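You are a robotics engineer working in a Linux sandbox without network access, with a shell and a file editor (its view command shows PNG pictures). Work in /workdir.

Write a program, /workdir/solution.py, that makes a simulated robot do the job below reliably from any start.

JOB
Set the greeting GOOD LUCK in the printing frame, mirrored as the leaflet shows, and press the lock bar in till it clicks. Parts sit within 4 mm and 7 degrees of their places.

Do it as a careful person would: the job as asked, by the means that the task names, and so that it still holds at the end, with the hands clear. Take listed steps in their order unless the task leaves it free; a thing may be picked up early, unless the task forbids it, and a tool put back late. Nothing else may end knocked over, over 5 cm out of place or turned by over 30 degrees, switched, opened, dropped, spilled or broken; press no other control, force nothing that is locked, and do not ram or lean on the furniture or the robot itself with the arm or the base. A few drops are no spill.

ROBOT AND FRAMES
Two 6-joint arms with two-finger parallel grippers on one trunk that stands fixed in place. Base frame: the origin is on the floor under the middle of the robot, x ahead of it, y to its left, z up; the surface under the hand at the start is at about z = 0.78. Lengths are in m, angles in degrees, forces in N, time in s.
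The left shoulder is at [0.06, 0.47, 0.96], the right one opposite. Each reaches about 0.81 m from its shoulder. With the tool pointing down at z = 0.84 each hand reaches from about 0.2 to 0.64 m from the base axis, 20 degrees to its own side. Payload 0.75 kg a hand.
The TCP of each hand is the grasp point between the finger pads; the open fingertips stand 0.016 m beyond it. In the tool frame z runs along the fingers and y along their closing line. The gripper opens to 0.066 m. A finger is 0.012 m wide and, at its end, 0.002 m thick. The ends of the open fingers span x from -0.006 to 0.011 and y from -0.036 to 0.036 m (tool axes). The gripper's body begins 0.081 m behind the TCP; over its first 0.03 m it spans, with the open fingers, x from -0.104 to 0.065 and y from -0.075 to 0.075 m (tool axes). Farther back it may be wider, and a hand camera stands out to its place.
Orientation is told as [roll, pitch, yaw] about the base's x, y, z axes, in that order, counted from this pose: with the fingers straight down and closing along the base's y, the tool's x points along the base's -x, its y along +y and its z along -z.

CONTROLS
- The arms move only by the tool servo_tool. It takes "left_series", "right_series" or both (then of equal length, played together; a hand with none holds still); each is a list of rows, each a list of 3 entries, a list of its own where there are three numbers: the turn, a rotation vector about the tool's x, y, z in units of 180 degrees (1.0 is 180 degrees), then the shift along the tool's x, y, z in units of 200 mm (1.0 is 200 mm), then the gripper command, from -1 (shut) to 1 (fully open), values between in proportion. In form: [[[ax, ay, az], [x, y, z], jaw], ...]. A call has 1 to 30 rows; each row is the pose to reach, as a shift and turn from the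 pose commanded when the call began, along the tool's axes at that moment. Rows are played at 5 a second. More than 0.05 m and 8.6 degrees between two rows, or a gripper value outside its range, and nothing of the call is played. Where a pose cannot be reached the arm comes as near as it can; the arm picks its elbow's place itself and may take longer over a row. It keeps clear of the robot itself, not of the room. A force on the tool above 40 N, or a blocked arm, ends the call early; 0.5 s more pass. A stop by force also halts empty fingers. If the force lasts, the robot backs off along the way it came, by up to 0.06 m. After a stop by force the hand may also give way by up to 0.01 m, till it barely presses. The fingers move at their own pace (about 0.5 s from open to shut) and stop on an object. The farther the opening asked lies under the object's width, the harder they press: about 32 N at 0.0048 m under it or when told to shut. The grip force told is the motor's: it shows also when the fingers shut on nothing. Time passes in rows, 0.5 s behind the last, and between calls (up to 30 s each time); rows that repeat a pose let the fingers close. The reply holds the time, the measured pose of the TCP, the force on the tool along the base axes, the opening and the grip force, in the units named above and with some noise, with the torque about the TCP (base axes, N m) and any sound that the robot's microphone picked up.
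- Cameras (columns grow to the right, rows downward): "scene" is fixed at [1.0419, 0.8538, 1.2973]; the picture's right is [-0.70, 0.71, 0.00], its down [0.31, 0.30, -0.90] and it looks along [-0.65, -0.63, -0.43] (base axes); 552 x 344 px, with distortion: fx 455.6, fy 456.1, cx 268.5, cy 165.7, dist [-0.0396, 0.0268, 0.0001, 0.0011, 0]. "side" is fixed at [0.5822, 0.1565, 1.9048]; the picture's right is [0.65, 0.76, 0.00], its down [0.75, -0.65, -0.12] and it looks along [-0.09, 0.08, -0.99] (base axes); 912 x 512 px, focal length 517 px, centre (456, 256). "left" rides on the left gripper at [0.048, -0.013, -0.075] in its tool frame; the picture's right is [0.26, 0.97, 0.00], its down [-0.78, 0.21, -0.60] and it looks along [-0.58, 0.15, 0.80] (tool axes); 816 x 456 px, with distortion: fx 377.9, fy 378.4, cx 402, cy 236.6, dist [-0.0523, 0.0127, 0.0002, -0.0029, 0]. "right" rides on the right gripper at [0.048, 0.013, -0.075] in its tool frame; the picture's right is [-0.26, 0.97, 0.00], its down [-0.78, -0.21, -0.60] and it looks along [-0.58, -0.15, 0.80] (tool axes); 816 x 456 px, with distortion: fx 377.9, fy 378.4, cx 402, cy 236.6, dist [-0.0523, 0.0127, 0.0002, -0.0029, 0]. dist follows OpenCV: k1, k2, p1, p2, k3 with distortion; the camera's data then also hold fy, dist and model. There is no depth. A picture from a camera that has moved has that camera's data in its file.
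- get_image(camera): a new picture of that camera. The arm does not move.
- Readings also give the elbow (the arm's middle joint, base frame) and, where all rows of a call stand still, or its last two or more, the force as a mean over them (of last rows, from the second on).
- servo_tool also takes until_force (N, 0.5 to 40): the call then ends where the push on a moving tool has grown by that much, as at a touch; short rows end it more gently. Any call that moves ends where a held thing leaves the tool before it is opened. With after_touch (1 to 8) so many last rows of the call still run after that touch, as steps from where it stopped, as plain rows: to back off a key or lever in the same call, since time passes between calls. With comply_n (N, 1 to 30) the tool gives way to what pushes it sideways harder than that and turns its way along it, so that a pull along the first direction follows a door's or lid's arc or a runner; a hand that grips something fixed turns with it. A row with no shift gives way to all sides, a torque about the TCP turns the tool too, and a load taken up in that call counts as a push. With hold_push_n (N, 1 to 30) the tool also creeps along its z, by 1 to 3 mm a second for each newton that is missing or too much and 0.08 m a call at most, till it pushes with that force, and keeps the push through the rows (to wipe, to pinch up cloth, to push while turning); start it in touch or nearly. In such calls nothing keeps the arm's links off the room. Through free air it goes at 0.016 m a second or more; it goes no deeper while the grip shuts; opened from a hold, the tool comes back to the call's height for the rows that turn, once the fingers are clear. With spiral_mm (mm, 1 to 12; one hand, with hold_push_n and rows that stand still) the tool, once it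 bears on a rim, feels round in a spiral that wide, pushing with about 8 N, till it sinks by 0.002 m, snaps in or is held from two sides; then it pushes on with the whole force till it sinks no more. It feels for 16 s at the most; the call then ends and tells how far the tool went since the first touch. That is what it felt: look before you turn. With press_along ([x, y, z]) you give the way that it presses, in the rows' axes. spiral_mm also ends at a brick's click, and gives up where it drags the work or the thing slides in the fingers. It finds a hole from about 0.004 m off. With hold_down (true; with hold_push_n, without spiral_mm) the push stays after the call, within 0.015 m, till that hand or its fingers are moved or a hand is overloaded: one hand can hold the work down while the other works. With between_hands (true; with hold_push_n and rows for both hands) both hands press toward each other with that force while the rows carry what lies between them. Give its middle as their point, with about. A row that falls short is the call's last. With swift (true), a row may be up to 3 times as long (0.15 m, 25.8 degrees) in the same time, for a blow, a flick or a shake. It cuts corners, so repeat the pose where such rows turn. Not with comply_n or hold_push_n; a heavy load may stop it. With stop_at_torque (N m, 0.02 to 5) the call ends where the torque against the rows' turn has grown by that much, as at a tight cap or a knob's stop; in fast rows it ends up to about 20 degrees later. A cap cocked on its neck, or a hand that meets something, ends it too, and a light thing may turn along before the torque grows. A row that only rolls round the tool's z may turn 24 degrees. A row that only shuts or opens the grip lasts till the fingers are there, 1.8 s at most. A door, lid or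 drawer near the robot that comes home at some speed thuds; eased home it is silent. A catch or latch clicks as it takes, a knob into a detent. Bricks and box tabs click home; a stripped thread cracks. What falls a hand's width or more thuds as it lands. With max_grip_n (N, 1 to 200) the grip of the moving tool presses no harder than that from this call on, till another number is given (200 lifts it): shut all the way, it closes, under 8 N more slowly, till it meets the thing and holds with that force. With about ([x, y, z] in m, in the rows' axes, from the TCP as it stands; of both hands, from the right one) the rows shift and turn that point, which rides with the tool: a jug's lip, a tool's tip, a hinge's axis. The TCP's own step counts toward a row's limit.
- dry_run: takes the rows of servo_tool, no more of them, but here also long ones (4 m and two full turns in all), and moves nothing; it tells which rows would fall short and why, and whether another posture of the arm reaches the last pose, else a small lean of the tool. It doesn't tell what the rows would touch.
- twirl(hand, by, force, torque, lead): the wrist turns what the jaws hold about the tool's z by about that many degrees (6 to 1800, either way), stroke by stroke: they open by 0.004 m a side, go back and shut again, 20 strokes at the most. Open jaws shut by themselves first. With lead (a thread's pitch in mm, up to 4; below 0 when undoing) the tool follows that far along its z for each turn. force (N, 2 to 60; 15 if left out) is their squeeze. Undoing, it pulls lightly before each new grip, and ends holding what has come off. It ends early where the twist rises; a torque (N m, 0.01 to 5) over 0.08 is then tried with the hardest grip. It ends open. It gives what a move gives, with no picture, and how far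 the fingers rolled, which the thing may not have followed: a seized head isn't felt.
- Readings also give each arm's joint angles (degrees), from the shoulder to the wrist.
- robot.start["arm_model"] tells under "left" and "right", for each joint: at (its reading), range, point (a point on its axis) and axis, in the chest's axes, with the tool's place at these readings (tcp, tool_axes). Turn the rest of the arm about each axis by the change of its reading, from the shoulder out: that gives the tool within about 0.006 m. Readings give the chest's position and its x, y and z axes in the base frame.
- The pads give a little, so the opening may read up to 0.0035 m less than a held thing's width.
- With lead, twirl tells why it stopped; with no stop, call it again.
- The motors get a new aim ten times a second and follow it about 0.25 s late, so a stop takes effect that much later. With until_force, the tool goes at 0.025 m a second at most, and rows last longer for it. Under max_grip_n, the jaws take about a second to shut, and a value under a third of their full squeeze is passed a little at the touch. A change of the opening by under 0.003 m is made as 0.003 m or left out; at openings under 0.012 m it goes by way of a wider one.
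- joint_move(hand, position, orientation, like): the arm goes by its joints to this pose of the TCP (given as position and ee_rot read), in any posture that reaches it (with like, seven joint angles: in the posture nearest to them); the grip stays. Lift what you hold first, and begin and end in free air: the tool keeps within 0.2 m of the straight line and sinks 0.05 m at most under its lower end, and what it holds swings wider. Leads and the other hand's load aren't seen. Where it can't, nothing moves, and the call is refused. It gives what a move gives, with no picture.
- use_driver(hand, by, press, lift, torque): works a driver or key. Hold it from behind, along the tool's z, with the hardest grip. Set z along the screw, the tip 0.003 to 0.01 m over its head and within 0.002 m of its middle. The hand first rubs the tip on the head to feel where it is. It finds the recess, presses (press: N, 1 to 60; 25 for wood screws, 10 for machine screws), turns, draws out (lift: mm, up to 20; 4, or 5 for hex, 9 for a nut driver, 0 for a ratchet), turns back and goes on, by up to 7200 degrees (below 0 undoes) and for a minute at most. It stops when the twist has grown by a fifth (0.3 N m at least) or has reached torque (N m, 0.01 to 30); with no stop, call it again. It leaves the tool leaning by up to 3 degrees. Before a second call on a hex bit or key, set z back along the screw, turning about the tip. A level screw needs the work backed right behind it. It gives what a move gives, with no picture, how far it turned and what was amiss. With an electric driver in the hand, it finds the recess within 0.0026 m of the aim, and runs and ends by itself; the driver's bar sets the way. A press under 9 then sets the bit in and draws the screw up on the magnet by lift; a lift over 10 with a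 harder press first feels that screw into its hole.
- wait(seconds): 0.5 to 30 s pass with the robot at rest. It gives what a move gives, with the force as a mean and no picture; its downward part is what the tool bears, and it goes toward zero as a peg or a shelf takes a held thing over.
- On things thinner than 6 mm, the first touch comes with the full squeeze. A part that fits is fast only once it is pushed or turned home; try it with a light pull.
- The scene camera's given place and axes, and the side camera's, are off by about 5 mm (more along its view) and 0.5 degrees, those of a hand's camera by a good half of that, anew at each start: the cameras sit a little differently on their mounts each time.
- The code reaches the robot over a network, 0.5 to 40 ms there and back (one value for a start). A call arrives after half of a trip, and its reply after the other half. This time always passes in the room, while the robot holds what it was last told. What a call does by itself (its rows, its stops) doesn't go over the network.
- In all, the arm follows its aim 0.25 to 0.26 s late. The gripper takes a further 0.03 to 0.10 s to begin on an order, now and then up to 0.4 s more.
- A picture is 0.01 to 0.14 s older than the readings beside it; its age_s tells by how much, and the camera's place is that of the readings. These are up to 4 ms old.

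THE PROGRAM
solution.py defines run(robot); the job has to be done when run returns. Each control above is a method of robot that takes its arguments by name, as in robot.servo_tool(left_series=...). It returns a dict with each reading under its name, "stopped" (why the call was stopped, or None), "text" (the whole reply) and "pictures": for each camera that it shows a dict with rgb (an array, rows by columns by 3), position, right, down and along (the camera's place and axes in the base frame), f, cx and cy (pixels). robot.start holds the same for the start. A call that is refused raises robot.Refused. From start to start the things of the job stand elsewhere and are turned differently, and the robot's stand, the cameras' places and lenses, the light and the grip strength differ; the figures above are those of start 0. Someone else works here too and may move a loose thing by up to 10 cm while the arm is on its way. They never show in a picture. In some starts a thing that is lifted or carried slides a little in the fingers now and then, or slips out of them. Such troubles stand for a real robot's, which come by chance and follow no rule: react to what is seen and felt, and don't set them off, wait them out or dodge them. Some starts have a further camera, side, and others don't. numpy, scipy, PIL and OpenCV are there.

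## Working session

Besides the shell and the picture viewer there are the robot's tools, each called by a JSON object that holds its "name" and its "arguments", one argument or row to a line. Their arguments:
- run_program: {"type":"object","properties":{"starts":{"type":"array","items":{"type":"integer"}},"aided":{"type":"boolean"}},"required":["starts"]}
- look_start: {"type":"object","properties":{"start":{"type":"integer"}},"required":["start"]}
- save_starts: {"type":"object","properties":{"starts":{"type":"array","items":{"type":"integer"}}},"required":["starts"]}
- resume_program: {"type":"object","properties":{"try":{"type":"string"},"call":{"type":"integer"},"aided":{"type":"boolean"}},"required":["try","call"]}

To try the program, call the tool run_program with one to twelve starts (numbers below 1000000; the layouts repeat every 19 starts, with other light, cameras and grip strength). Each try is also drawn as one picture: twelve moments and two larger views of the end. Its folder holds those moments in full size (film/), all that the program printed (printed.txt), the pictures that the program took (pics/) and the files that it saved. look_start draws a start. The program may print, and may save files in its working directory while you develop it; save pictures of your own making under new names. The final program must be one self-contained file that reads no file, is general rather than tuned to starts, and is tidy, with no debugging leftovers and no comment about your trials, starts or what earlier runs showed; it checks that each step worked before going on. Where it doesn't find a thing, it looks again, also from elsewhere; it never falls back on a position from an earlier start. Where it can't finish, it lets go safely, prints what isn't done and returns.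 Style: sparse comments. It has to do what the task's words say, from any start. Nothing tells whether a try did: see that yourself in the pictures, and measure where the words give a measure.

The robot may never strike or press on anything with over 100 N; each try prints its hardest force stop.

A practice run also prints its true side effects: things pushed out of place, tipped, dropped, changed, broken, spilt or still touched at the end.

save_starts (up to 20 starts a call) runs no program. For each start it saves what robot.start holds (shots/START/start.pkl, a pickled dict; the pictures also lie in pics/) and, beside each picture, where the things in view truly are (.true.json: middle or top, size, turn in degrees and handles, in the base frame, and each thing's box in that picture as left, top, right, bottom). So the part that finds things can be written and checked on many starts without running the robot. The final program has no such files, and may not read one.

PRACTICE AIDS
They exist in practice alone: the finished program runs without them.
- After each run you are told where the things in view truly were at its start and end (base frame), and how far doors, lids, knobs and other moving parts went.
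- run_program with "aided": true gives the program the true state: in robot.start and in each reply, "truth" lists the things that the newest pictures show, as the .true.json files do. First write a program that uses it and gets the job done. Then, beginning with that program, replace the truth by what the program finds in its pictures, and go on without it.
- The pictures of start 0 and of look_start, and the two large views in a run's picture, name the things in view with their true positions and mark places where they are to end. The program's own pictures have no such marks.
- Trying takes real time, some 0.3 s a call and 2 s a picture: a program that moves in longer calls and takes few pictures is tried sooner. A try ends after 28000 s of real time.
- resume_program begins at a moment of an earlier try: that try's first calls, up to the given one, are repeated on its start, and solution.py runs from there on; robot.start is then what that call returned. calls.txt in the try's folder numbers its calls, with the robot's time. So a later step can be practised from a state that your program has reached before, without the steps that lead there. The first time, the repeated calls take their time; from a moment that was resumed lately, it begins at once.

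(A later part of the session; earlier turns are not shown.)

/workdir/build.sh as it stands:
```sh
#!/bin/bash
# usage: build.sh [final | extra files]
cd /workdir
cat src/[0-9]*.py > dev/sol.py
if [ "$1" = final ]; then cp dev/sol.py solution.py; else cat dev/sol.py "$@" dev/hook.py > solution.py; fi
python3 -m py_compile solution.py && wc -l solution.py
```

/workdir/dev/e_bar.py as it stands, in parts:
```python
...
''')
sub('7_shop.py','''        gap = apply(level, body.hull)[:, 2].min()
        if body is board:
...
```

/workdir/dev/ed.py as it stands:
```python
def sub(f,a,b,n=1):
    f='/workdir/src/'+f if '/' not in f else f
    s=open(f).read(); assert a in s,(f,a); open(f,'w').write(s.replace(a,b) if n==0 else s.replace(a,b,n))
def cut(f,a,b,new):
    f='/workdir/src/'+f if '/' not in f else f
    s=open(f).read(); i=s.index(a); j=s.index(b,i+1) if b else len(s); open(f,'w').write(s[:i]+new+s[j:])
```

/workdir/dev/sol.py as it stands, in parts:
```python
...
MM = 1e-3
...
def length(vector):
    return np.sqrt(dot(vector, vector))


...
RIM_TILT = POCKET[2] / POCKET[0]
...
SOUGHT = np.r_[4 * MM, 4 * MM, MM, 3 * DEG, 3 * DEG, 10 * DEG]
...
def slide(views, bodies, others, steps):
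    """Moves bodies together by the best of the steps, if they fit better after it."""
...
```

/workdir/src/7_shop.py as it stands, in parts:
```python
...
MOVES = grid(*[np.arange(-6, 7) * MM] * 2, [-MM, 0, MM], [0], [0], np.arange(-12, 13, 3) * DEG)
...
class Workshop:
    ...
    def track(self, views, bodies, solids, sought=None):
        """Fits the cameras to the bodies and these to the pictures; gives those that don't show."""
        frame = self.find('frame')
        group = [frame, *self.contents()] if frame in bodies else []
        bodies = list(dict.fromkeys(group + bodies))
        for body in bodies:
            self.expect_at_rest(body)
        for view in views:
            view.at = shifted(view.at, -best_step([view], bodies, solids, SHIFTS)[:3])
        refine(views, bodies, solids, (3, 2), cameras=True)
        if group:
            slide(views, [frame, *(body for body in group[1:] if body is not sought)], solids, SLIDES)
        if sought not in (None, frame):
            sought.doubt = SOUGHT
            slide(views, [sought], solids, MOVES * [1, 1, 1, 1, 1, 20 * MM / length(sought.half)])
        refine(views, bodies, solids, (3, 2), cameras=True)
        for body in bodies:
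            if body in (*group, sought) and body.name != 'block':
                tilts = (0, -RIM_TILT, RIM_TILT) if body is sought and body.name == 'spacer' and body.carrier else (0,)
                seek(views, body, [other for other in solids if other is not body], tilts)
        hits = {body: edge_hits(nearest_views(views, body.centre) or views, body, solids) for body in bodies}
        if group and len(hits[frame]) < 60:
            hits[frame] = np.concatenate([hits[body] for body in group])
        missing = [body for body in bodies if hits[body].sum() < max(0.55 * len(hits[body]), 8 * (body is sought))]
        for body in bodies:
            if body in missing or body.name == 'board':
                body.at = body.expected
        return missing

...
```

```bash
cd /workdir; cat src/1_geom.py src/2_shapes.py
```

```text
"""Set GOOD LUCK, mirrored, in the printing frame and lock it.

The hand cameras calibrate the arms on the table's texture and find the things by their edges.
Each part is regrasped on the board till it can go upright into its slot; the lock goes in last.
Lengths are in metres and angles in radians. Poses are 4 x 4 matrices, often stacked.
"""
import copy
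import itertools
import time

import cv2
import numpy as np
from scipy.linalg import block_diag
from scipy.spatial.transform import Rotation

MM = 1e-3
DEG = np.pi / 180
X, Y, Z = AXES = np.eye(3)
DOWN = np.diag([-1.0, 1.0, -1.0])
TABLE_HEIGHT, TABLE_EDGE = 0.78, 0.18


class Trouble(Exception):
    """A step did not work; the job goes on after a new look at the place."""

    def __init__(self, message, place=None):
        super().__init__(message)
        self.place = place


# ---------------------------------------------------------------- geometry

def turn(vector):
    vector = np.asarray(vector, float)
    return Rotation.from_rotvec(vector.reshape(-1, 3)).as_matrix().reshape(vector.shape + (3,))


def about(axis, angle):
    return turn(np.multiply.outer(angle, axis))


def rotvec(matrix):
    return Rotation.from_matrix(matrix.reshape(-1, 3, 3)).as_rotvec().reshape(matrix.shape[:-1])


def transposed(matrix):
    return np.swapaxes(matrix, -1, -2)


def dot(a, b):
    return np.einsum('...i,...i', a, b)


def cross(a, b):
    return a[..., [1, 2, 0]] * b[..., [2, 0, 1]] - a[..., [2, 0, 1]] * b[..., [1, 2, 0]]


def length(vector):
    return np.sqrt(dot(vector, vector))


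def unit(vector):
    return vector / np.maximum(length(vector), 1e-12)[..., None]


def grid(*ranges):
    return np.stack(np.meshgrid(*ranges, indexing='ij'), -1).reshape(-1, len(ranges))


def pose(rotation=AXES, place=(0, 0, 0)):
    rotation, place = np.asarray(rotation, float), np.asarray(place, float)
    result = np.zeros(np.broadcast_shapes(rotation.shape[:-2], place.shape[:-1]) + (4, 4))
    result[..., :3, :3], result[..., :3, 3], result[..., 3, 3] = rotation, place, 1
    return result


def origin(at):
    return at[..., :3, 3]


def axes(at):
    return at[..., :3, :3]


def heading(at):
    return np.arctan2(at[1, 0], at[0, 0])


def inverse(at):
    back = transposed(axes(at))
    return pose(back, -dot(back, origin(at)[..., None, :]))


def apply(at, points):
    return points @ transposed(axes(at)) + origin(at)[..., None, :]


def shifted(at, shift):
    return pose(axes(at), origin(at) + shift)


def nudged(at, step):
    """Shift by step[:3] and turn in place by step[3:], along the base axes."""
    return pose(turn(step[..., 3:6]) @ axes(at), origin(at) + step[..., :3])


def step_between(start, end):
    return np.concatenate([origin(end) - origin(start),
                           rotvec(axes(end) @ transposed(axes(start)))], -1)


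def box_distance(points, at, half):
    """The points' coordinates come first, as in (3, n)."""
    local = np.abs(np.float32(axes(at).T) @ points - np.float32(origin(at) @ axes(at))[:, None])
    local -= np.float32(half)[:, None]
    return np.sqrt((np.maximum(local, 0) ** 2).sum(0)) + np.minimum(local.max(0), 0)


def clearance(points, radii, boxes, far=0.022):
    """The smallest gap between each set of balls and the boxes, up to far."""
    gap, radii = np.full(len(points), far), np.broadcast_to(radii, points.shape[1])
    for first in range(0, len(radii), 50):
        part, sizes = np.ascontiguousarray(points[:, first:first + 50].T, np.float32), radii[first:first + 50, None]
        low, high = part.min(1) - sizes.max(), part.max(1) + sizes.max()
        for at, half in boxes:
            centre, reach = at[:3, 3:], np.abs(axes(at)) @ half[:, None] + gap
            near = np.flatnonzero(((low < centre + reach) & (high > centre - reach)).all(0))
            if len(near):
                distance = box_distance(part[..., near].reshape(3, -1), at, half).reshape(-1, len(near))
                gap[near] = np.minimum(gap[near], (distance - sizes).min(0))
    return gap


# ---------------------------------------------------------------- shapes

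# The frame's x runs along its rows and its y toward the red stripe; z = 0 is its floor.
ROWS = ('GOOD', 'LUCK')
BOARD = np.array([220, 500, 9]) * MM
LEAFLET, LEAFLET_SLOPE = np.array([304, 420, 1]) * MM, 60 * DEG
FRAME = np.array([115.4, 110, 15.8]) * MM
POCKET = np.array([91.7, 86.3, 11]) * MM
STRIPE, STRIPE_PLACE = np.array([80.2, 6]) * MM, np.array([0, 49.05, 11.3]) * MM
SPACER = np.array([90.1, 15.8, 15.8]) * MM
LOCK = np.array([90, 17.8, 11]) * MM
KNOB = np.array([27.4, 11, 10.8]) * MM
RIM_TILT = POCKET[2] / POCKET[0]
BLOCK_DEPTH, BLOCK_HEIGHT, RELIEF, STROKE = 25.35 * MM, 21 * MM, 2.3 * MM, 4.2


def arc(x, y, a, b, start, end):
    angles = np.linspace(start, end, 25) * DEG
    return list(zip(x + a * np.cos(angles), y + b * np.sin(angles)))


# Each block's width and the middle lines of its mirrored letter, in mm.
LETTERS = {
    'C': (21.8, [arc(0, 0, 7.1, 8.9, -137, 137)]),
    'D': (21.5, [[(7, -11), (7, 11)], [(7, 8.9)] + arc(0.7, 0, 7.6, 8.9, 90, 270) + [(7, -8.9)]]),
    'G': (22.4, [arc(0, 0, 7.45, 8.9, -183, 130), [(-9.4, -0.6), (-0.4, -0.6)]]),
    'K': (25, [[(8.75, -11), (8.75, 11)], [(8.75, -3), (-8.6, 9.3)], [(1.6, 1), (-8.6, -9.7)]]),
    'L': (19.45, [[(5.95, -11), (5.95, 11)], [(5.95, -8.9), (-8, -8.9)]]),
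    'O': (22.95, [arc(0, 0, 7.65, 8.9, 0, 375)]),
    'P': (20.4, [[(6.5, -11), (6.5, 11)], [(6.5, 8.9)] + arc(0.5, 3.6, 6.9, 5.3, 90, 270) + [(6.5, -1.7)]]),
    'Q': (24, [arc(0.2, 0, 8.1, 8.9, 0, 375), [(-0.4, -2.6), (-8.4, -8.7)]]),
    'T': (21, [[(-8.8, 8.9), (8.8, 8.9)], [(0, 8.9), (0, -11)]]),
    'U': (24, [[(-8.2, 11)] + arc(0, -1, 8.2, 7.9, 180, 360) + [(8.2, 11)]]),
}


def draw_letter(letter):
    """The letter at 10 px a millimetre; columns run along x and rows along y."""
    image = np.zeros((280, 280), np.uint8)
    for line in LETTERS[letter][1]:
        line = np.array(line, float)
        across = unit(np.gradient(line, axis=0))[:, ::-1] * [-1, 1] * STROKE / 2
        for k in range(len(line) - 1):
            quad = np.vstack([line[k:k + 2] + across[k:k + 2], (line[k:k + 2] - across[k:k + 2])[::-1]])
            cv2.fillConvexPoly(image, np.round(quad * 10 + 139.5).astype(np.int32), 1)
    return image


class Shape:
    """Solid boxes, and points on edges that a camera can find.

    An edge point has a place, a direction, and a normal and a span for both faces that meet there.
    A ridge shows when one of these faces does; any other edge needs both.
    """

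    def __init__(self, size):
        self.half = np.array(size) / 2
        self.solids, self.rows = [], []

    def line(self, start, end, normals=(Z, Z), spans=(0 * Z, 0 * Z), ridge=True, spacing=4 * MM, least=3):
        count = max(least, int(length(end - start) / spacing))
        for share in (np.arange(count) + 1) / (count + 1):
            self.rows.append(np.r_[start + share * (end - start), unit(end - start),
                                   np.ravel(normals), np.ravel(spans), ridge])

    def box(self, centre, size, solid=True, spacing=3.5 * MM, least=3):
        half = np.diag(size) / 2
        if solid:
            self.solids.append((np.array(centre, float), np.array(size) / 2))
        for k, a, b in itertools.product(range(3), (-1, 1), (-1, 1)):
            first, second = a * half[k - 1], b * half[k - 2]
            middle = centre + first + second
            self.line(middle - half[k], middle + half[k], (unit(first), unit(second)),
                      (-2 * second, -2 * first), spacing=spacing, least=least)
        return self

    def done(self):
        rows = np.array(self.rows)
        self.points, self.directions, self.ridges = rows[:, :3], rows[:, 3:6], rows[:, 18] > 0
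        self.normals, self.spans = rows[:, 6:12].reshape(-1, 2, 3), rows[:, 12:18].reshape(-1, 2, 3)
        self.hull = np.vstack([centre + half * grid(*[np.linspace(-1, 1, 2 + int(h / (8 * MM))) for h in half])
                               for centre, half in self.solids])
        return self


def outline(width, depth, centre):
    corners = centre + np.array([[-1, -1, 0], [1, -1, 0], [1, 1, 0], [-1, 1, 0]]) * [width, depth, 0] / 2
    return zip(corners, np.roll(corners, -1, 0))


def frame_shape():
    shape, wall = Shape(FRAME), (FRAME - POCKET) / 2
    shape.box(Z * (POCKET[2] - FRAME[2] / 2), FRAME, solid=False, spacing=4.5 * MM)
    shape.solids.append((-Z * wall[2], np.r_[FRAME[:2] / 2, wall[2]]))
    for start, end in outline(*POCKET[:2], 0 * Z):
        out, up = unit(start + end), Z * POCKET[2]
        shape.line(start + up, end + up, (Z, -out), (out * wall, -up))
        shape.line(start, end, (Z, -out), (-out * POCKET, up), ridge=False)
        shape.solids.append((out * (POCKET + wall) / 2 + up / 2,
                             np.where(out != 0, wall, np.r_[FRAME[:2], POCKET[2]]) / 2))
    for start, end in outline(*STRIPE, STRIPE_PLACE):
        shape.line(start, end)
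    return shape.done()


def lock_shape():
    shape = Shape(LOCK).box(0 * Z, LOCK).box(Z * (LOCK[2] + KNOB[2]) / 2, KNOB)
    for side in (-1, 1):
        rivet = np.c_[arc(30 * side, 0, 3, 3, 0, 360)[::3], np.full(9, 5.7)] * MM
        for start, end in zip(rivet, rivet[1:]):
            shape.rows.append(np.r_[(start + end) / 2, unit(end - start), Z, Z, np.zeros(6), True])
    return shape.done()


def block_shape(letter):
    size = np.array([LETTERS[letter][0] * MM, BLOCK_DEPTH, BLOCK_HEIGHT])
    shape = Shape(size).box(0 * Z, size)
    contours, _ = cv2.findContours(draw_letter(letter), cv2.RETR_LIST, cv2.CHAIN_APPROX_NONE)
    for contour in contours:
        points = np.c_[(contour[:, 0] - 139.5) / 10 * MM, np.full(len(contour), BLOCK_HEIGHT / 2)]
        for k in range(0, len(points), 20):
            before, here, after = points[k - 7], points[k], points[(k + 7) % len(points)]
            if unit(here - before) @ unit(after - here) > 0.9:
                along = unit(after - before)
                out = cross(Z, along)
                shape.rows.append(np.r_[here + Z * RELIEF, along, Z, -out, np.zeros(6), False])
                shape.rows.append(np.r_[here, along, Z, out, np.zeros(6), False])
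    return shape.done()


def leaflet_shape():
    """The sheet, from its lower right corner; x runs up its slope."""
    shape = Shape(LEAFLET)
    shape.solids.append((LEAFLET / 2, LEAFLET / 2))
    for start, end in outline(*LEAFLET[:2], LEAFLET / 2):
        shape.line(start, end, spacing=8 * MM)
    return shape.done()


def plain_shape(size, **density):
    return Shape(size).box(0 * Z, size, **density).done()


SHAPES = {'board': plain_shape(BOARD, spacing=8 * MM), 'frame': frame_shape(), 'spacer': plain_shape(SPACER, least=10),
          'leaflet': leaflet_shape(), 'lock': lock_shape(), 'block': plain_shape([22.7 * MM] * 3),
          **{letter: block_shape(letter) for letter in LETTERS}}

# How far a pose may be off: shift and turn.
FIXED = np.repeat([0.05 * MM, 0.02 * DEG], 3)
SEEN = np.repeat([0.7 * MM, 1.5 * DEG], 3)
LOOSE = np.repeat([4 * MM, 10 * DEG], 3)
SOUGHT = np.r_[4 * MM, 4 * MM, MM, 3 * DEG, 3 * DEG, 10 * DEG]
STANDING = np.r_[0.7 * MM, 0.7 * MM, 0.2 * MM, 0.2 * DEG, 0.2 * DEG, 1.5 * DEG]
SLIDING = np.r_[3 * MM, 3 * MM, 0.2 * MM, 0.1 * DEG, 0.1 * DEG, 4 * DEG]
HELD = np.r_[MM, 0.4 * MM, MM, 0.7 * DEG, 1.5 * DEG, 0.7 * DEG]
SLIPPED = np.r_[4 * MM, 0.4 * MM, 4 * MM, 1.5 * DEG, 10 * DEG, DEG]


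class Body:
    """A thing with its pose. A 'block' is one whose letter is not known yet."""

    def __init__(self, name, at, doubt=LOOSE):
        self.name, self.shape, self.stretch = name, SHAPES.get(name), np.ones(3)
        self.elastic = name == 'block'
        self.expect(at, doubt)

    def expect(self, at, doubt, along=AXES, carrier=None):
        self.at, self.doubt, self.doubt_axes, self.carrier = at, doubt, along, carrier
        self.anchor = inverse(carrier.at) @ at if carrier else at

    @property
    def expected(self):
        return self.carrier.at @ self.anchor if self.carrier else self.anchor

    def relabel(self, turned):
        """The same box in the same place, with other axes."""
        self.stretch = self.stretch @ np.abs(turned)
        self.expect(self.at @ pose(turned), self.doubt)

    def forget_letter(self):
        self.name, self.shape, self.stretch = 'block', SHAPES['block'], self.half / SHAPES['block'].half

    @property
    def centre(self):
        return origin(self.at)

    @property
    def half(self):
        return self.shape.half * self.stretch

    @property
    def hull(self):
        return self.shape.hull * self.stretch

    def boxes(self, at=None):
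        at = self.at if at is None else at
        return [(at @ pose(place=centre), half * self.stretch) for centre, half in self.shape.solids]
```

```bash
cd /workdir; cat src/3_arm.py src/6_plan.py; cat dev/t39.py dev/both.sh
```

```text
# ---------------------------------------------------------------- arms

UPPER_ARM, BEND, FOREARM, WRIST = np.hypot(0.05955, 0.3), np.arctan2(0.05955, 0.3), 0.3, 0.1998
JOINT_LOW = np.array([-110, -70, 24, -100, 14, -168]) * DEG
JOINT_HIGH = np.array([110, 62, 150, 100, 116, 168]) * DEG
FINGERTIPS = pose(place=(2.85 * MM, 0, 16.2 * MM))
FULL_OPENING, JAW_PLAY, HOVER = 66 * MM, 8 * MM, 32 * MM
# Hand frame: the tool's axes, between the fingertips. Rows: z, back x, front x, inner y, outer y.
FINGER = np.array([[0, -4.85, 4.85, 0, 2.6], [-37, -18.6, 12.1, 3.84, 19.15],
                   [-55, -25, 16, 5.7, 25.5], [-80, -30, 22, 8, 29]]) * MM
HAND_BALLS = np.array(
    [[x, y, -107, 15] for x in (-12, 8) for y in range(-64, 65, 16)]
    + [[x, y, z, 14] for x, z in ((-96, -118), (-91, -129), (-79, -135), (-67, -141)) for y in (-14, 0, 14)]
    + [[-45, 0, -140, 20], [51, -8, -93, 16], [51, 8, -93, 16]]
    + [[0, 0, z, 38] for z in range(-140, -216, -25)]) * MM


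def finger_section(z):
    return [np.interp(-z, -FINGER[:, 0], FINGER[:, k]) for k in range(1, 5)]


def finger_points():
    points = []
    for z in -np.r_[0:32:4, 32:81:8] * MM:
        back, front, inner, outer = finger_section(z)
        front += 10 * MM * (-78 * MM < z < -58 * MM)
        points += [[x, outer, z] for x in np.linspace(back, front, 3 if z > -6 * MM else 5)]
        points += [[back, inner, z], [front, inner, z]]
    return np.array(points)


FINGER_POINTS = finger_points()


def hand_balls(opening):
    points = np.vstack([FINGER_POINTS, FINGER_POINTS * [1, -1, 1], HAND_BALLS[:, :3]])
    radii = np.r_[np.zeros(2 * len(FINGER_POINTS)), HAND_BALLS[:, 3]]
    sides = np.repeat([0.5, -0.5, 0], [len(FINGER_POINTS)] * 2 + [len(HAND_BALLS)])
    return points + np.multiply.outer(opening, np.outer(sides, Y)), radii


def read_pose(position, angles):
    return pose(Rotation.from_euler('xyz', angles, degrees=True).as_matrix() @ DOWN, position)


def gravity_load(q):
    """What the arm's weight asks of each joint, in arbitrary units."""
    upper, fore = q[..., 1] + BEND, q[..., 1] + q[..., 2]
    c, s, c4, s4 = np.cos(fore), np.sin(fore), np.cos(q[..., 3]), np.sin(q[..., 3])
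    c5, s5 = np.cos(q[..., 4]), np.sin(q[..., 4])
    tool = s * c5 + c * c4 * s5
    elbow = s + 0.4 * tool
    return np.stack([0 * s, np.sin(upper) + 0.5 * elbow, elbow, -s * s4 * s5,
                     c * s5 + s * c4 * c5, 0 * s], -1)


class Arm:
    """Kinematics, their calibration, and moves that make up for sag and friction."""

    # Joint offsets, the camera's mount, and the give of the joints under load.
    SPREAD = np.r_[np.array([1.5, 1.5, 2, 2, 2, 4]) * DEG, [3 * MM] * 3, [0.4 * DEG] * 3,
                   np.array([0.01, 0.7, 0.7, 0.5, 0.5, 0.01]) * DEG]
    SAG = np.array([0, 0.98, 0.5, 0.35, 0.22, 0]) * DEG
    DRAG = np.array([0.15, 0.24, 0.33, 0.1, 0.17, 0.17]) * DEG
    GIVE_PER_TORQUE = np.array([0.18, 0.18, 0.22, 0.45, 0.45, 0.45]) * DEG
    DRAG_PER_LOAD = np.array([0, 0.48, 0.08, 0.08, 0, 0]) * DEG

    def __init__(self, robot, name):
        self.robot, self.name = robot, name
        start = robot.start
        self.side = 1 if name == 'left' else -1
        self.shoulder = np.round(np.add(start['chest position'],
                                        start['arm_model'][name]['point'][1]), 3)
        self.heard_click = False
        self.read(start)
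        picture = start['pictures'][name]
        u, _, v = np.linalg.svd(np.array([picture[k] for k in ('right', 'down', 'along')]).T)
        self.mount = inverse(self.forward(self.q)) @ pose(u @ v, picture['position'])
        self.camera_in_hand = inverse(FINGERTIPS) @ self.mount
        self.calibration = np.zeros(len(self.SPREAD))
        self.drift = np.eye(4)
        self.command, self.way = None, np.zeros(6)
        self.jaw = FULL_OPENING
        self.load = self.held = None

    def read(self, reply):
        """Takes the joint angles from their own readings and from the tool's together."""
        self.reply, self.opening = reply, reply[self.name + '_width']
        self.heard_click |= any(sound in str(reply.get('heard')) for sound in ('snap', 'click'))
        q = np.delete(reply[self.name + '_joint angles'], 2) * DEG * [-self.side, 1, 1, -self.side, 1, -self.side]
        tool = read_pose(reply[self.name + '_position'], reply[self.name + '_ee_rot'])
        weights = np.repeat([0.03 * DEG / (0.07 * MM), 0.6], 3)
        slopes = step_between(self.forward(q), self.forward(q + 1e-5 * np.eye(6))) / 1e-5 * weights
        self.q = q + np.linalg.solve(slopes @ slopes.T + np.eye(6),
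                                     slopes @ (step_between(self.forward(q), tool) * weights))

    def elbow(self, q):
        return self.shoulder + UPPER_ARM * (about(Z, q[..., 0]) @ about(Y, q[..., 1] + BEND))[..., 2]

    def forward(self, q):
        fore = about(Z, q[..., 0]) @ about(Y, q[..., 1] + q[..., 2])
        tool = fore @ about(Z, q[..., 3]) @ about(Y, q[..., 4]) @ about(Z, q[..., 5])
        return pose(tool, self.elbow(q) + FOREARM * fore[..., 2] + WRIST * tool[..., 2])

    def backward(self, tool):
        wrist = origin(tool) - WRIST * tool[..., :3, 2] - self.shoulder
        bend = np.arccos(np.clip((dot(wrist, wrist) - UPPER_ARM ** 2 - FOREARM ** 2)
                                 / (2 * UPPER_ARM * FOREARM), -1, 1))
        lean = (np.arctan2(length(wrist[..., :2]), wrist[..., 2])
                - np.arctan2(FOREARM * np.sin(bend), UPPER_ARM + FOREARM * np.cos(bend)))
        swing = np.arctan2(wrist[..., 1], wrist[..., 0])
        rest = transposed(about(Z, swing) @ about(Y, lean + bend)) @ axes(tool)
        return np.stack([swing, lean - BEND, bend + BEND,
                         np.arctan2(rest[..., 1, 2], rest[..., 0, 2]),
                         np.arccos(np.clip(rest[..., 2, 2], -1, 1)),
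                         np.arctan2(rest[..., 2, 1], -rest[..., 2, 0])], -1)

    def camera(self, q, calibration=None):
        c = self.calibration if calibration is None else calibration
        true = q + c[..., :6] + c[..., 12:] * gravity_load(q)
        return self.forward(true) @ nudged(self.mount, c[..., 6:12])

    def hand(self, q=None):
        return self.drift @ self.camera(self.q if q is None else q) @ inverse(self.camera_in_hand)

    def joints(self, hand):
        c = self.calibration
        tool = self.camera_in_hand @ inverse(nudged(self.mount, c[6:12]))
        q = self.backward(inverse(self.drift) @ hand @ tool) - c[:6]
        return q - c[12:] * gravity_load(q)

    @staticmethod
    def leeway(q):
        return np.minimum(q - JOINT_LOW, JOINT_HIGH - q).min(-1)

    def cargo(self):
        """Points of what the hand holds, in the hand's frame."""
        return apply(self.held, self.load.hull) if self.load else np.zeros((0, 3))

    def room(self, hands, opening, boxes, cargo=np.zeros((0, 3))):
        """The gap between the boxes and the hand, its forearm and what it holds."""
        points, radii = hand_balls(opening)
        if len(cargo):
            points, radii = np.vstack([points, cargo]), np.r_[radii, np.zeros(len(cargo))]
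        elbow = self.elbow(self.joints(hands))[:, None]
        wrist = apply(hands, -Z[None] * (WRIST + FINGERTIPS[2, 3]))
        forearm = wrist + np.linspace(0, 1, 9)[:, None] * (elbow - wrist)
        return np.minimum(clearance(apply(hands, points), radii, boxes),
                          clearance(forearm, 0.04, boxes))

    def aim(self, q, way):
        """The command that brings the joints to q when they move the given ways."""
        load = gravity_load(q)
        return q - self.SAG * load + way * (self.DRAG + self.DRAG_PER_LOAD * np.abs(load))

    def jump(self, q):
        """An absolute move; it also tells what the motors are commanded to."""
        command = self.aim(q, np.zeros(6))
        tool = self.forward(command)
        angles = Rotation.from_matrix(axes(tool) @ DOWN).as_euler('xyz', degrees=True)
        self.read(self.robot.joint_move(hand=self.name, position=origin(tool).tolist(),
                                        orientation=angles.tolist()))
        self.command, self.way = command, np.zeros(6)

    def send(self, commands):
        path = [self.command]
        for command in commands:
            step = step_between(self.forward(path[-1]), self.forward(command))
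            count = 1 + int(max(length(step[:3]) / (40 * MM), length(step[3:]) / (7.6 * DEG)))
            path += list(np.linspace(path[-1], command, count + 1)[1:])
        for first in range(1, len(path), 30):
            batch = np.array(path[first:first + 30])
            steps = inverse(self.forward(self.command)) @ self.forward(batch)
            rows = [[(rotvec(axes(step)) / np.pi).tolist(), (origin(step) / 0.2).tolist(),
                     float(np.clip(2 * self.jaw / FULL_OPENING - 1, -1, 1))] for step in steps]
            self.read(self.robot.servo_tool(**{self.name + '_series': rows}))
            self.command, stop = batch[-1], self.reply['stopped']
            if stop or 'out of reach' in self.reply['text']:
                self.command = self.aim(self.q, np.zeros(6))
                raise Trouble(f"the {self.name} arm was stopped: {stop or 'out of reach'}",
                              origin(self.hand()) if stop else None)

    def follow(self, path):
        last, commands = self.q, []
        for q in path:
            moves = np.abs(q - last) > 0.04 * DEG
            last, self.way = np.where(moves, q, last), np.where(moves, np.sign(q - last), self.way)
            commands.append(self.aim(q, self.way))
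        self.send(commands + commands[-1:])

    def line(self, *goals, pace=6 * MM):
        """Straight moves that slow down toward their ends."""
        hands = [self.hand()]
        for goal in goals:
            step = step_between(hands[-1], goal)
            rows = max(length(step[:3]) / pace, length(step[3:]) / (3 * DEG), 0.01)
            left = np.r_[np.arange(0.7, rows, 1)[::-1], [0.2] * int(rows > 0.3), 0] / rows
            hands += list(nudged(hands[-1], (1 - left[:, None]) * step))
        self.follow(self.joints(np.array(hands[1:])))

    def settle(self, goal, within=1.3 * MM, tries=3):
        for _ in range(tries):
            self.line(goal)
            if length(step_between(self.hand(), goal) * [1, 1, 0.5, 0.02, 0.02, 0.02]) < within:
                break

    def rise(self, height):
        self.line(shifted(self.hand(), height * Z), pace=10 * MM)

    def push(self, q, force):
        """Bears with about that force on what the hand touches at q."""
        torques = (origin(self.forward(q + 1e-5 * np.eye(6))) - origin(self.forward(q))) / 1e-5 @ force
        self.send([self.aim(q, np.tanh(torques)) + self.GIVE_PER_TORQUE * torques] * 2)

    def route(self, goal, boxes):
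        """Joint angles from here to the goal, as low and straight as the boxes allow; None if blocked."""
        here, q = self.hand(), self.joints(goal)
        share = np.linspace(0, 1, 41)[:, None]
        ramp = np.minimum(1, 5 * np.minimum(share, 1 - share))
        turning = self.hand(self.q + share * (q - self.q))
        straight = pose(axes(turning), origin(here) + share * (origin(goal) - origin(here)))
        best = (-np.inf, None)
        for detour in sorted(grid([0, -.04, -.08, -.14], [0, -.06, -.13], [0, .02, .04, .07, .12, .2]), key=length):
            for base in (straight, turning):
                hands = shifted(base, ramp * detour)
                path = self.joints(hands)
                if (self.leeway(path).min() < min(self.leeway(self.q), 0) - 5 * DEG
                        or np.abs(np.diff(path, axis=0)).max() > 25 * DEG):
                    continue
                gap = self.room(hands, max(self.jaw, self.opening), boxes, self.cargo())
                margin = (gap - (min(gap[0], gap[-1], 12 * MM) - MM) * (1 - ramp[:, 0])
                          - 12 * MM * ramp[:, 0]).min()
                if margin >= 0:
                    return path
                best = max(best, (gap.min(), path), key=lambda found: found[0])
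        return best[1] if best[0] > min(0, self.room(here[None], self.opening, boxes, self.cargo())[0]) - MM else None

    def travel(self, goal, boxes):
        path = self.route(goal, boxes)
        if path is None:
            raise Trouble(f'the {self.name} hand has no free way')
        tools = self.forward(path)
        steps = step_between(tools[:-1], tools[1:])
        pace = 24 * MM if self.load else 30 * MM
        effort = np.r_[0, np.cumsum(np.maximum(length(steps[:, :3]) / pace,
                                               length(steps[:, 3:]) / (6.4 * DEG)) + 1e-6)]
        ease = [0.15, 0.6] if effort[-1] > 1.5 else []
        inner = np.linspace(0.6 * bool(ease), effort[-1] - 0.6 * bool(ease), int(effort[-1]) + 2)
        marks = np.r_[inner, effort[-1] - np.array(ease[:1]), effort[-1]]
        self.follow(np.array([np.interp(marks, effort, joint) for joint in path.T]).T)
        if length(origin(self.hand()) - origin(goal)) > 16 * MM:
            raise Trouble(f'the {self.name} arm fell short')

    def grip(self, opening):
        self.jaw = opening
        self.send([self.command])

    def release(self, play):
        self.grip(min(self.opening + play + 1.5 * MM, FULL_OPENING))
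        self.rise(HOVER)
        self.grip(FULL_OPENING)

    def viewpoint(self, spot, eye, boxes, roll):
        """A hand pose that shows the spot beside the fingers, from near the eye."""
        distance = length(eye - spot)
        slopes = grid(*[np.arange(-1.2, 1.3, 0.15)] * 2)
        toward = unit(np.c_[slopes, np.ones(len(slopes))])
        toward = toward[np.argsort(-toward @ (eye - spot))[:120]]
        level = turn(unit(cross(Z, toward)) * np.arccos(toward[:, 2:])) @ DOWN
        turns = level[:, None] @ about(Z, np.arange(0, 360, 15) * DEG) @ about(X, -6 * DEG)
        cameras = pose(turns, (spot + distance * toward)[:, None]).reshape(-1, 4, 4)
        hands = cameras @ inverse(self.camera_in_hand)
        q = self.joints(hands)
        cost = (length(origin(cameras) - eye) / distance * 5 + 0.3 * np.abs(q - self.q)[:, :5].sum(1)
                + (2 * hands[:, 2, 2] if roll is None else 0.5 * np.abs(q[:, 5] - roll * DEG * self.side)))
        order = [k for k in np.argsort(cost) if self.leeway(q[k]) > 4 * DEG]
        for first in range(0, len(order), 60):
            batch = hands[order[first:first + 60]]
            free = self.room(batch, FULL_OPENING, boxes) > 20 * MM
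            if free.any():
                return batch[free.argmax()]
        return None


# ---------------------------------------------------------------- planning

PUSH = 1.2 * MM
DIP = 5 * DEG
MOVE_COST = 3.0
HALF_TURN = pose(about(Z, np.pi))


def pack():
    """The parts in the leaflet's order, each with its place in the frame."""
    slots, top = [], POCKET[1] / 2
    for row in (ROWS[0], ['spacer'], ROWS[1], ['lock']):
        right = POCKET[0] / 2
        for name in row:
            half = SHAPES[name].half
            slots.append((name, np.array([(right - half[0]) * (len(row) > 1), top - half[1], half[2]])))
            right -= 2 * half[0]
        top -= 2 * half[1]
    return slots


SLOTS = pack()
SPACER_SLOT = len(ROWS[0])
MOVABLE = {'block', *(name for name, _ in SLOTS)}


def slot_poses(slot):
    name, place = SLOTS[slot]
    return pose(place=place) @ np.array([np.eye(4), HALF_TURN][:1 + (name in ('O', 'spacer', 'lock'))])


def grasps(body):
    """Hand poses in the body's frame, and for each the opening to come with."""
    if body.name == 'frame':
        holds = [(axis, side * axis * (FRAME + POCKET) / 4 + along * cross(Z, axis) + 4 * MM * Z,
                  axis @ (FRAME - POCKET) / 2) for axis in (X, Y) for side in (-1, 1) for along in (-0.025, 0, 0.025)]
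    elif body.name == 'lock':
        holds = [(X, np.array([0, aside, 8.8]) * MM, KNOB[0]) for aside in (0, -3, 3)]
        holds += [(Y, 9 * MM * Z, KNOB[1]), (Z, KNOB[2] / 2 * Z, LOCK[2] + KNOB[2])]
    elif body.name == 'spacer':
        holds = [(Y, 0 * Z, SPACER[1]), (Z, 0 * Z, SPACER[2])]
    else:
        holds = [(axis, (4 if body.name in ROWS[1] else 2.5) * MM * Z, 2 * body.half @ axis) for axis in (X, Y)]
        holds.append((Z, RELIEF / 2 * Z, BLOCK_HEIGHT + RELIEF))
    hands, openings = [], []
    for (axis, point, width), side in itertools.product(holds, (-1, 1)):
        across = np.roll(axis, 1)
        level = np.c_[across, side * axis, cross(across, side * axis)]
        turned = pose(about(axis, np.arange(0, 360, 7.5) * DEG) @ level, point)
        if body.name == 'lock' and axis is X:
            turned = shifted(turned, 3 * MM * np.abs(turned[:, 1, 2:3]) * Z)
        points, radii = hand_balls(width + JAW_PLAY)
        turned = turned[clearance(apply(turned, points), radii, body.boxes(np.eye(4))) > 1.2 * MM]
        hands.append(turned)
        openings += [width + JAW_PLAY] * len(turned)
    return np.concatenate(hands), np.array(openings)


def makeshift_grasps(body):
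    """The usual grasps with less play and, for a block, those across its corners."""
    hands, openings = grasps(body)
    skews = np.array([-30, -15, 15, 30, 45] if body.name in (*LETTERS, 'block') else []) * DEG
    skewed = (pose(about(body.at[2, :3], skews))[:, None] @ hands[np.abs(hands[:, :3, 1] @ body.at[2, :3]) < 0.7])
    skewed = skewed.reshape(-1, 4, 4)
    return (np.concatenate([hands, skewed]),
            np.r_[openings - JAW_PLAY / 2, 2 * np.abs(skewed[:, :3, 1]) @ body.half + JAW_PLAY])


def above(hands, height):
    """Where hands come from to reach these poses without sweeping their pads sideways."""
    closing = hands[..., :3, 1]
    return shifted(hands, height * unit(Z - closing * closing[..., 2:]))


def effort(arm, hands, openings, boxes):
    """What it costs to bring the hand down to these poses; infinite where it can't be done."""
    shape = hands.shape[:-2]
    hands, openings = hands.reshape(-1, 4, 4), np.broadcast_to(openings, shape).ravel()
    cost, lean = np.full(len(hands), np.inf), np.arccos(np.clip(-hands[:, 2, 2], -1, 1))
    some = np.flatnonzero(lean < 56 * DEG)
    tall = [(at, half) for at, half in boxes if at[2, 3] + np.abs(at[2, :3]) @ half > TABLE_HEIGHT + 0.1]
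    if len(some):
        leeway = np.minimum(*(arm.leeway(arm.joints(above(hands[some], up))) for up in (0, HOVER)))
        some, leeway = some[leeway > 2 * DEG], leeway[leeway > 2 * DEG]
        for first in range(0, len(some), 1000):
            batch = some[first:first + 1000]
            gap = np.minimum(arm.room(hands[batch], openings[batch], boxes),
                             arm.room(above(hands[batch], HOVER), FULL_OPENING, tall) - 2 * MM)
            camera_low = np.minimum(hands[batch, 2, 0], 0)
            cost[batch] = np.where(gap > 1.2 * MM, (lean[batch] / (45 * DEG)) ** 2 + 2 * camera_low ** 2
                                   + 2 * np.exp(-gap / (2.5 * MM))
                                   + 1.5 * np.exp(-leeway[first:first + 1000] / (7 * DEG)), np.inf)
    return cost.reshape(shape)


def free_poses(body, board, boxes, rests):
    """Poses in which the body could stand on the board, clear of the boxes."""
    reach = BOARD[:2] / 2 - 30 * MM
    places = apply(board.at, grid(np.linspace(-reach[0], reach[0], 17), np.linspace(-reach[1], reach[1], 45),
                                  [BOARD[2] / 2]))
    score = clearance(places[:, None] + 8 * MM * Z, 0, boxes, 55 * MM) - 0.02 * length(places - board.centre)
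    spots = []
    while len(spots) < 16 and score.max() > 18 * MM:
        spots.append(places[score.argmax()])
        score[length(places - spots[-1]) < 50 * MM] = 0
    turns = (about(Z, np.arange(0, 360, 22.5) * DEG)[:, None] @ rests).reshape(-1, 3, 3)
    lift = -(turns[:, 2] @ body.hull.T).min(1)
    poses = pose(turns, np.reshape(spots, (-1, 1, 3)) + lift[:, None] * Z).reshape(-1, 4, 4)
    hulls = apply(poses, body.hull)
    inside = (np.abs(apply(inverse(board.at), hulls))[..., :2] < BOARD[:2] / 2 - 8 * MM).all((1, 2))
    return poses[inside & (clearance(hulls, 0, boxes) > 10 * MM)]


def first_move(costs, goals):
    """The first of the cheapest pick-and-place moves that lead from pose 0 to a goal.

    The costs are by arm, pose and grasp; the goals follow pose 0.
    Gives the cost of all the moves, and the first one's arm, grasp and end pose.
    """
    rest = np.where(np.arange(1, costs.shape[1]) <= goals, 0, np.inf)
    for _ in range(3):
        carry = (costs[:, 1:] + rest[:, None]).min(1) + MOVE_COST
        rest = np.minimum(rest, (costs[:, 1:] + carry[:, None]).min((0, 2)))
    totals = costs[:, 0] + carry
    arm, grasp = np.unravel_index(totals.argmin(), totals.shape)
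    return totals.min(), arm, grasp, 1 + (costs[arm, 1:, grasp] + rest).argmin()
# replay looks near the spacer, printing where it ends: t39.py run[:first-last] ...
from scans import *
from sol import *
np.set_printoptions(precision=0,suppress=True)
for arg in sys.argv[1:]:
    run,_,rng=arg.partition(':');a,b=map(int,rng.split('-')) if rng else (0,9999)
    log,notes,looks,base=lk.load(run);job=S.Job(rb);out=[];cnt=0;sh=[]
    for n,l in sorted(looks.items()):
        job.bodies=lk.bodies(l['before']);fr=job.find('frame')
        if not a<=n<=b or not fr: continue
        arm=job.arms[l['hand']=='right'];v=lk.view(log,base,l);v.expected=l['model'];v.at=l['drift0']@l['model']
        arm.camera_in_hand=l['cih'];arm.q=l['q'];arm.opening=l['opening'];arm.camera=lambda q,c=None,m=l['model']:m;arm.drift=l['drift0'];v.arm=arm
        arm.load=arm.held=None
        if l['load']: arm.load=Body(l['load'][0],l['load'][1]);arm.load.stretch=l['load'][2];arm.load.elastic=False;arm.held=l['held0']
        sp=job.find('spacer') or (arm.load if arm.load and arm.load.name=='spacer' else None)
        if not sp or length(sp.centre-origin(arm.hand()))>.13: continue
        sought=job.bodies[l['sought']] if l['sought'] and len(l['before'])==len(l['after']) else None
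        job.photo=lambda a:v;old=[x[1] for x in l['after']+[l['load']]*bool(l['load']) if x[0]=='spacer'][0]
        try: ok=job.look(arm,sought);tr='' if ok else 'unseen'
        except Trouble as e: tr=str(e)
        d=step_between(old,sp.at).reshape(2,3)@axes(old);d=np.r_[d[0]*1e3,np.degrees(d[1])];s=support([v],sp,job.bodies+[arm.load]*bool(arm.load));cnt+=1
        if sp is sought or sp is arm.load: sh.append(s[0])
        if rng or tr or np.abs(d[:3]).max()>2 or abs(d[4])>3: out.append('%d%s %s s%.2f/%d %s'%(n,'h'*(sp is arm.load),d,*s,tr))
    print(run[4:],cnt,'min s%.2f'%min(sh+[1]),*out,sep='\n   ' if rng else ' ',flush=True)
#!/bin/bash
# both.sh script runs...   (splits the runs over two cores)
export OMP_NUM_THREADS=1; s=$1; shift; a=(); b=(); i=0; for r in "$@"; do if (( i++ % 2 )); then a+=($r); else b+=($r); fi; done
python3 $s "${a[@]}" > o1.txt 2>&1 & python3 $s "${b[@]}" > o2.txt 2>&1; wait; cat o1.txt o2.txt
```

```bash
cd /workdir/dev; export OMP_NUM_THREADS=1; python3 - <<'E'
from ed import *
sub('7_shop.py',"""        if sought not in (None, frame):
            sought.doubt = SOUGHT
            slide(views, [sought], solids, MOVES * [1, 1, 1, 1, 1, 20 * MM / length(sought.half)])
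""","""        wedged = sought in group and sought.name == 'spacer'
        if sought not in (None, frame):
            sought.doubt = SOUGHT
            slide(views, [sought], solids, MOVES * [not wedged, 1, 1, 1, 1, 20 * MM / length(sought.half)])
""")
sub('7_shop.py',"""                tilts = (0, -RIM_TILT, RIM_TILT) if body is sought and body.name == 'spacer' and body.carrier else (0,)
""","""                tilts = (0, -RIM_TILT, RIM_TILT) if wedged and body is sought else (0,)
""")
E
cd ..; ./build.sh; cd dev; python3 t39.py 019_start62:315-315 021_start100:333-365
```

```text
2245 solution.py
start62
   1
   min s1.00
   315 [-0.  0.  0.  0. -0.  0.] s1.00/44 
start100
   7
   min s0.77
   333 [-7. -0. -0. -0.  0. -0.] s1.00/43 
   336 [-8.  0. -0.  0. -0. -0.] s1.00/45 
   343h [-6. -0.  1.  1.  0. -0.] s1.00/39 
   349h [-7. -0.  1.  0.  7.  1.] s1.00/39 
   353 [-0. -1.  5.  2.  7.  1.] s0.77/43 
   355 [-5. -0.  6. -0.  6.  0.] s0.95/55 
   365 [-5.  0.  6.  0.  6. -0.] s0.95/57 
```

```bash
cd /workdir/dev; export OMP_NUM_THREADS=1; ls ../runs | grep -E '^0(18|19|20|21)_' | tr '\n' ' '; time ./both.sh t39.py $(ls ../runs | grep -E '^0(18|19|20|21)_start[0-9]+$')
```

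```text
018_start41 018_start42 018_start43 018_start44 018_start45 018_start47 019_start49 019_start50 019_start51 019_start53 019_start55 019_start60 019_start62 019_start73 020_start100 020_start101 020_start102 020_start103 020_start105 020_start106 020_start107 020_start108 020_start66 020_start75 021_start100 021_start101 021_start102 021_start103 021_start105 021_start106 021_start109 021_start110 021_start111 021_start75 start42 26 min s0.89
start44 42 min s0.88 125 [-0. -0. -0. -0. -0.  0.] s0.75/20 unseen
start47 1 min s1.00
start50 38 min s0.98
start53 29 min s0.96
start60 45 min s0.93
start73 35 min s0.96 111 [0. 0. 0. 0. 0. 0.] s0.00/0 the O is not where it was 128 [0. 0. 0. 0. 0. 0.] s0.00/0 the O is not where it was
Traceback (most recent call last):
  File "/workdir/dev/t39.py", line 7, in <module>
    log,notes,looks,base=lk.load(run);job=S.Job(rb);out=[];cnt=0;sh=[]
                         ~~~~~~~^^^^^
  File "/workdir/dev/lk.py", line 9, in load
    log,notes,looks,base=pickle.load(open(f'/workdir/runs/{run}/log.pkl','rb'))
                                     ~~~~^^^^^^^^^^^^^^^^^^^^^^^^^^^^^^^^^^^^^
FileNotFoundError: [Errno 2] No such file or directory: '/workdir/runs/020_start101/log.pkl'
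start41 13 min s1.00
start43 21 min s0.90
start45 38 min s0.98 174 [-0.  0. -0. -0. -0.  0.] s0.76/46 unseen 188 [-0. -0. -0. -0. -0. -0.] s0.00/0 unseen
start49 32 min s0.92
start51 30 min s0.93
start55 30 min s0.95
start62 48 min s0.91
Traceback (most recent call last):
  File "/workdir/dev/t39.py", line 7, in <module>
    log,notes,looks,base=lk.load(run);job=S.Job(rb);out=[];cnt=0;sh=[]
                         ~~~~~~~^^^^^
  File "/workdir/dev/lk.py", line 9, in load
    log,notes,looks,base=pickle.load(open(f'/workdir/runs/{run}/log.pkl','rb'))
                                     ~~~~^^^^^^^^^^^^^^^^^^^^^^^^^^^^^^^^^^^^^
FileNotFoundError: [Errno 2] No such file or directory: '/workdir/runs/020_start100/log.pkl'
real	2m24.690s
user	4m19.644s
sys	0m2.701s
```

```bash
cd /workdir/dev; export OMP_NUM_THREADS=1; time ./both.sh t39.py 020_start66 020_start107 020_start108 $(ls ../runs | grep -E '^021_start[0-9]+$'); cat hook.py; cat tr.sh
```

```text
start107 38 min s0.91
start100 62 min s0.77 333 [-7. -0. -0. -0.  0. -0.] s1.00/43  336 [-8.  0. -0.  0. -0. -0.] s1.00/45  343h [-6. -0.  1.  1.  0. -0.] s1.00/39  349h [-7. -0.  1.  0.  7.  1.] s1.00/39  353 [-0. -1.  5.  2.  7.  1.] s0.77/43  355 [-5. -0.  6. -0.  6.  0.] s0.95/55  365 [-5.  0.  6.  0.  6. -0.] s0.95/57  454 [ 7. -1.  0.  0.  0.  1.] s0.84/56 
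start102 25 min s0.89
start105 30 min s0.83
start109 28 min s0.98
start111 36 min s0.97
start66 22 min s0.80
start108 32 min s0.91
start101 35 min s0.93
start103 23 min s0.97
start106 17 min s1.00 196 [0. 0. 0. 0. 0. 0.] s0.00/0 unseen 227 [0. 0. 0. 0. 0. 0.] s0.00/0 unseen 258 [0. 0. 0. 0. 0. 0.] s0.00/0 unseen 571 [ 0.  0.  0. -0. -0.  0.] s0.92/39 unseen 659 [0. 0. 0. 0. 0. 0.] s0.00/0 unseen
start110 33 min s0.95 235 [0. 0. 0. 0. 0. 0.] s0.07/29 the frame is not where it was
start75 36 min s0.92

# ---- dev hook
import pickle as _pk, traceback as _tb, time as _time, os as _os, sys as _sys
np.set_printoptions(precision=1, suppress=True, linewidth=200)
class _Proxy:
    def __init__(s, robot):
        s._r = robot; s.Refused = robot.Refused; s.start = robot.start; s.log = [('start', {}, s._pack(robot.start))]; s.t = robot.start.get('time_s', 0); s.base = 0; s.troubles = []
    def _pack(s, r):
        r = dict(r)
        if r.get('pictures'):
            r['pictures'] = {k: dict(p, rgb=cv2.imencode('.png', p['rgb'])[1]) for k, p in r['pictures'].items() if k in ('left', 'right')}
        return r
    def __getattr__(s, name):
        f = getattr(s._r, name)
        def call(**kw):
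            try: r = f(**kw)
            except s._r.Refused as e:
                s.log.append((name, kw, {'refused': str(e)})); _say('REFUSED', name, e); raise
            s.t = r.get('time_s', s.t)
            for line in r.get('text', '').split('\n'):
                if any(w in line.lower() for w in ('sound', 'heard', 'click', 'thud', 'stopped', 'short')): _say('TEXT', line[:300])
            s.log.append((name, kw, s._pack(r))); return r
        return call
_P = None; _notes = []; _looks = []; _out = open('trace.txt', 'w')
def _n(): return _P.base + len(_P.log) - 1
def _say(*a): print('%4d %5.0f' % (_n(), _P.t), *a, file=_out, flush=True)
def _mm(step): return np.r_[step[:3] * 1000, np.degrees(step[3:])]
def _wrap(cls, name):
    def deco(f):
        old = getattr(cls, name)
        setattr(cls, name, lambda self, *a, **k: f(old, self, *a, **k))
    return deco
def _world(job): return [(b.name, b.at.copy(), b.stretch.copy()) for b in job.bodies]
def _state(job):
    return dict(n=_n(), arms=[{k: v for k, v in a.__dict__.items() if k not in ('robot', 'reply', 'load')} for a in job.arms], bodies=_world(job),
                active=job.active and job.active.name, other={k: v for k, v in job.__dict__.items() if k not in ('robot', 'arms', 'bodies', 'active') and not k.startswith('_')})
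def _restore(job, st):
    for a, d in zip(job.arms, st['arms']): a.__dict__.update(d)
    job.bodies = []
    for name, at, stretch in st['bodies']:
        b = Body(name, at, FIXED if name == 'board' else SEEN); b.stretch = stretch; b.elastic = False; job.bodies.append(b)
    job.active = next((a for a in job.arms if a.name == st['active']), None); job.__dict__.update(st['other'])
@_wrap(Arm, 'follow')
def _(old, self, path, *a, **k):
    q0, c0, w0 = self.q, self.command, self.way
    old(self, path, *a, **k)
    _notes.append(dict(n=_n(), hand=self.name, q0=q0, path=np.array(path), q=self.q, cmd=self.command, cmd0=c0, way0=w0, way=self.way, a=a, k=k))
@_wrap(Arm, 'line')
def _(old, self, *goals, **k):
    d = length(origin(goals[-1]) - origin(self.hand())); old(self, *goals, **k); e = _mm(step_between(goals[-1], self.hand())); f = np.array(self.reply[self.name + '_force'])
    fr = _JOB and _JOB.find('frame'); tag = ''
    if fr and length(fr.centre - origin(self.hand())) < .08: e = (e.reshape(2, 3) @ axes(fr.at)).ravel(); f = f @ axes(fr.at); tag = 'uv'
    _say('   line %.0f' % (d * 1000), tag, e, 'F', f.round())
_JOB = None
@_wrap(Workshop, '__init__')
def _(old, self, robot):
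    global _JOB
    _JOB = self; old(self, robot)
@_wrap(Arm, 'grip')
def _(old, self, o, **k):
    old(self, o, **k); _say('   grip %.1f -> %.1f F %.0f' % (o * 1000, self.opening * 1000, self.reply[self.name + '_finger_force']))
@_wrap(Workshop, 'photo')
def _(old, self, arm):
    self._view = old(self, arm); return self._view
@_wrap(Workshop, 'look')
def _(old, self, arm, sought=None):
    f0 = self.find('frame') and self.find('frame').at; before = sought and sought.at; held = arm.held; w0 = _world(self); t = _time.process_time(); d0 = arm.drift
    try: return old(self, arm, sought)
    finally:
        v = self._view; fr = self.find('frame')
        _looks.append(dict(n=_n(), hand=arm.name, q=v.q, opening=v.opening, at=v.at, cih=arm.camera_in_hand, before=w0, after=_world(self), model=arm.camera(v.q), drift0=d0, held0=held,
                           load=arm.load and (arm.load.name, arm.load.at.copy(), arm.load.stretch), sought=sought and sought in self.bodies and self.bodies.index(sought)))
        s = ['  look %.1fs drift' % (_time.process_time() - t), _mm(step_between(arm.camera(v.q), v.at))]
        if fr and sought is not fr and length(_mm(step_between(f0, fr.at))) > 1: s += ['| fr', (_mm(step_between(f0, fr.at)).reshape(2, 3) @ axes(fr.at)).ravel()[[0, 1, 5]]]
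        if sought: s += ['|', sought.name, _mm(step_between(before, sought.at)), 's%.2f/%d' % support([v], sought, self.bodies + [arm.load] * bool(arm.load))]
        if arm.load: s += ['| held', _mm(step_between(held, arm.held)), 's%.2f/%d' % support([v], arm.load, self.bodies)]
        b = arm.load or sought
        if b and fr and b is not fr and length(b.centre - fr.centre) < .08:
            k = min((k for k in range(len(SLOTS)) if SLOTS[k][0] == b.name), key=lambda k: length(origin(inverse(fr.at) @ b.at) - SLOTS[k][1]), default=None)
            if k is not None: s += ['| slot', min((_mm(step_between(p, inverse(fr.at) @ b.at)) for p in slot_poses(k)), key=lambda e: abs(e[5]))]
        _say(*s)
@_wrap(Workshop, 'take_stock')
def _(old, self, views, *a):
    t = _time.process_time(); old(self, views, *a)
    _say('stock %.0fs' % (_time.process_time() - t), len(views), '@%.0f,%.0f,%.0f' % (*a[0][:2] * 1000, a[1][0] * 500), ' '.join('%s(%.0f,%.0f,%.0f T%.0f)' % (b.name, *(b.centre * 1000 - [0, 0, 780]), np.degrees(np.arccos(np.clip(b.at[2, 2], -1, 1)))) for b in self.bodies))
@_wrap(Job, 'plan')
def _(old, self, body, *a, **k):
    t = _time.process_time(); r = old(self, body, *a, **k)
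    if r: _say('plan %.1fs' % (_time.process_time() - t), body.name, r[0].name, 'axis', np.abs(r[1][:3, 1]).argmax(), 'lean %.0f -> %.0f' % tuple(np.degrees(np.arccos(-(p @ r[1])[2, 2] * .9999)) for p in (body.at, r[3])), body.centre * 1000, '->', origin(r[3]) * 1000, 'SLOT' if r[4] else 'stage')
    return r
@_wrap(Job, 'step')
def _(old, self):
    _pk.dump(_state(self), open('state_%d.pkl' % _n(), 'wb')); _say('STEP'); return old(self)
@_wrap(Job, 'recover')
def _(old, self):
    _say('RECOVER', np.array(self.unchecked) * 1000); return old(self)
_print = print
def print(*a, **k):
    if not k and str(a[0]).startswith('Trouble'): _say('TROUBLE', str(a[0])[9:200], '' if isinstance(_sys.exc_info()[1], Trouble) else _tb.format_exc()); _P.troubles.append(str(a[0])[9:49])
    else: _print(*a, **k)
@_wrap(Job, 'shift_frame')
def _(old, self, k):
    _say('SHIFT', self.find('frame').centre * 1000); old(self, k); _say('SHIFTED', self.find('frame').centre * 1000, self.frame_goal is not None)
@_wrap(Arm, 'push')
def _(old, self, q, f):
    old(self, q, f); _say('   push %.0f' % length(f), _mm(step_between(self.forward(q), self.forward(self.q))), self.reply[self.name + '_force'])
@_wrap(Workshop, 'survey')
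def _(old, self):
    if not _RESUME: return old(self)
    _restore(self, _RESUME)
_RESUME = None
if globals().get('RESUME'): _RESUME = _pk.load(open('/workdir/runs/%s/state_%d.pkl' % RESUME, 'rb'))
_run = run
def run(robot):
    global _P
    _P = p = _Proxy(robot); t = _time.process_time()
    if _RESUME:
        p.base = _RESUME['n']; p.start = dict(_pk.load(open('/workdir/shots/0/start.pkl', 'rb')))
    try: _run(p)
    except Exception: print(_tb.format_exc()[-900:]); _say(_tb.format_exc())
    finally:
        print('cpu %.0f calls %d pics %d' % (_time.process_time() - t, len(p.log), sum(c[0] == 'get_image' for c in p.log)), len(p.troubles), list(dict.fromkeys(p.troubles))[:4])
        _pk.dump((p.log, _notes, _looks, p.base), open('log.pkl', 'wb'))
#!/bin/bash
# tr.sh run from to [width]
awk -v a=$2 -v b=$3 '$1>=a && $1<=b' /workdir/runs/$1/trace.txt | grep -v STEP | sed 's/look [0-9.]*s drift \[[^]]*\]/L/; s/  */ /g; s/\[ /[/g; s/\. / /g; s/\.\]/]/g' | cut -c1-${4:-170}
real	2m29.024s
user	4m40.991s
sys	0m4.491s
```

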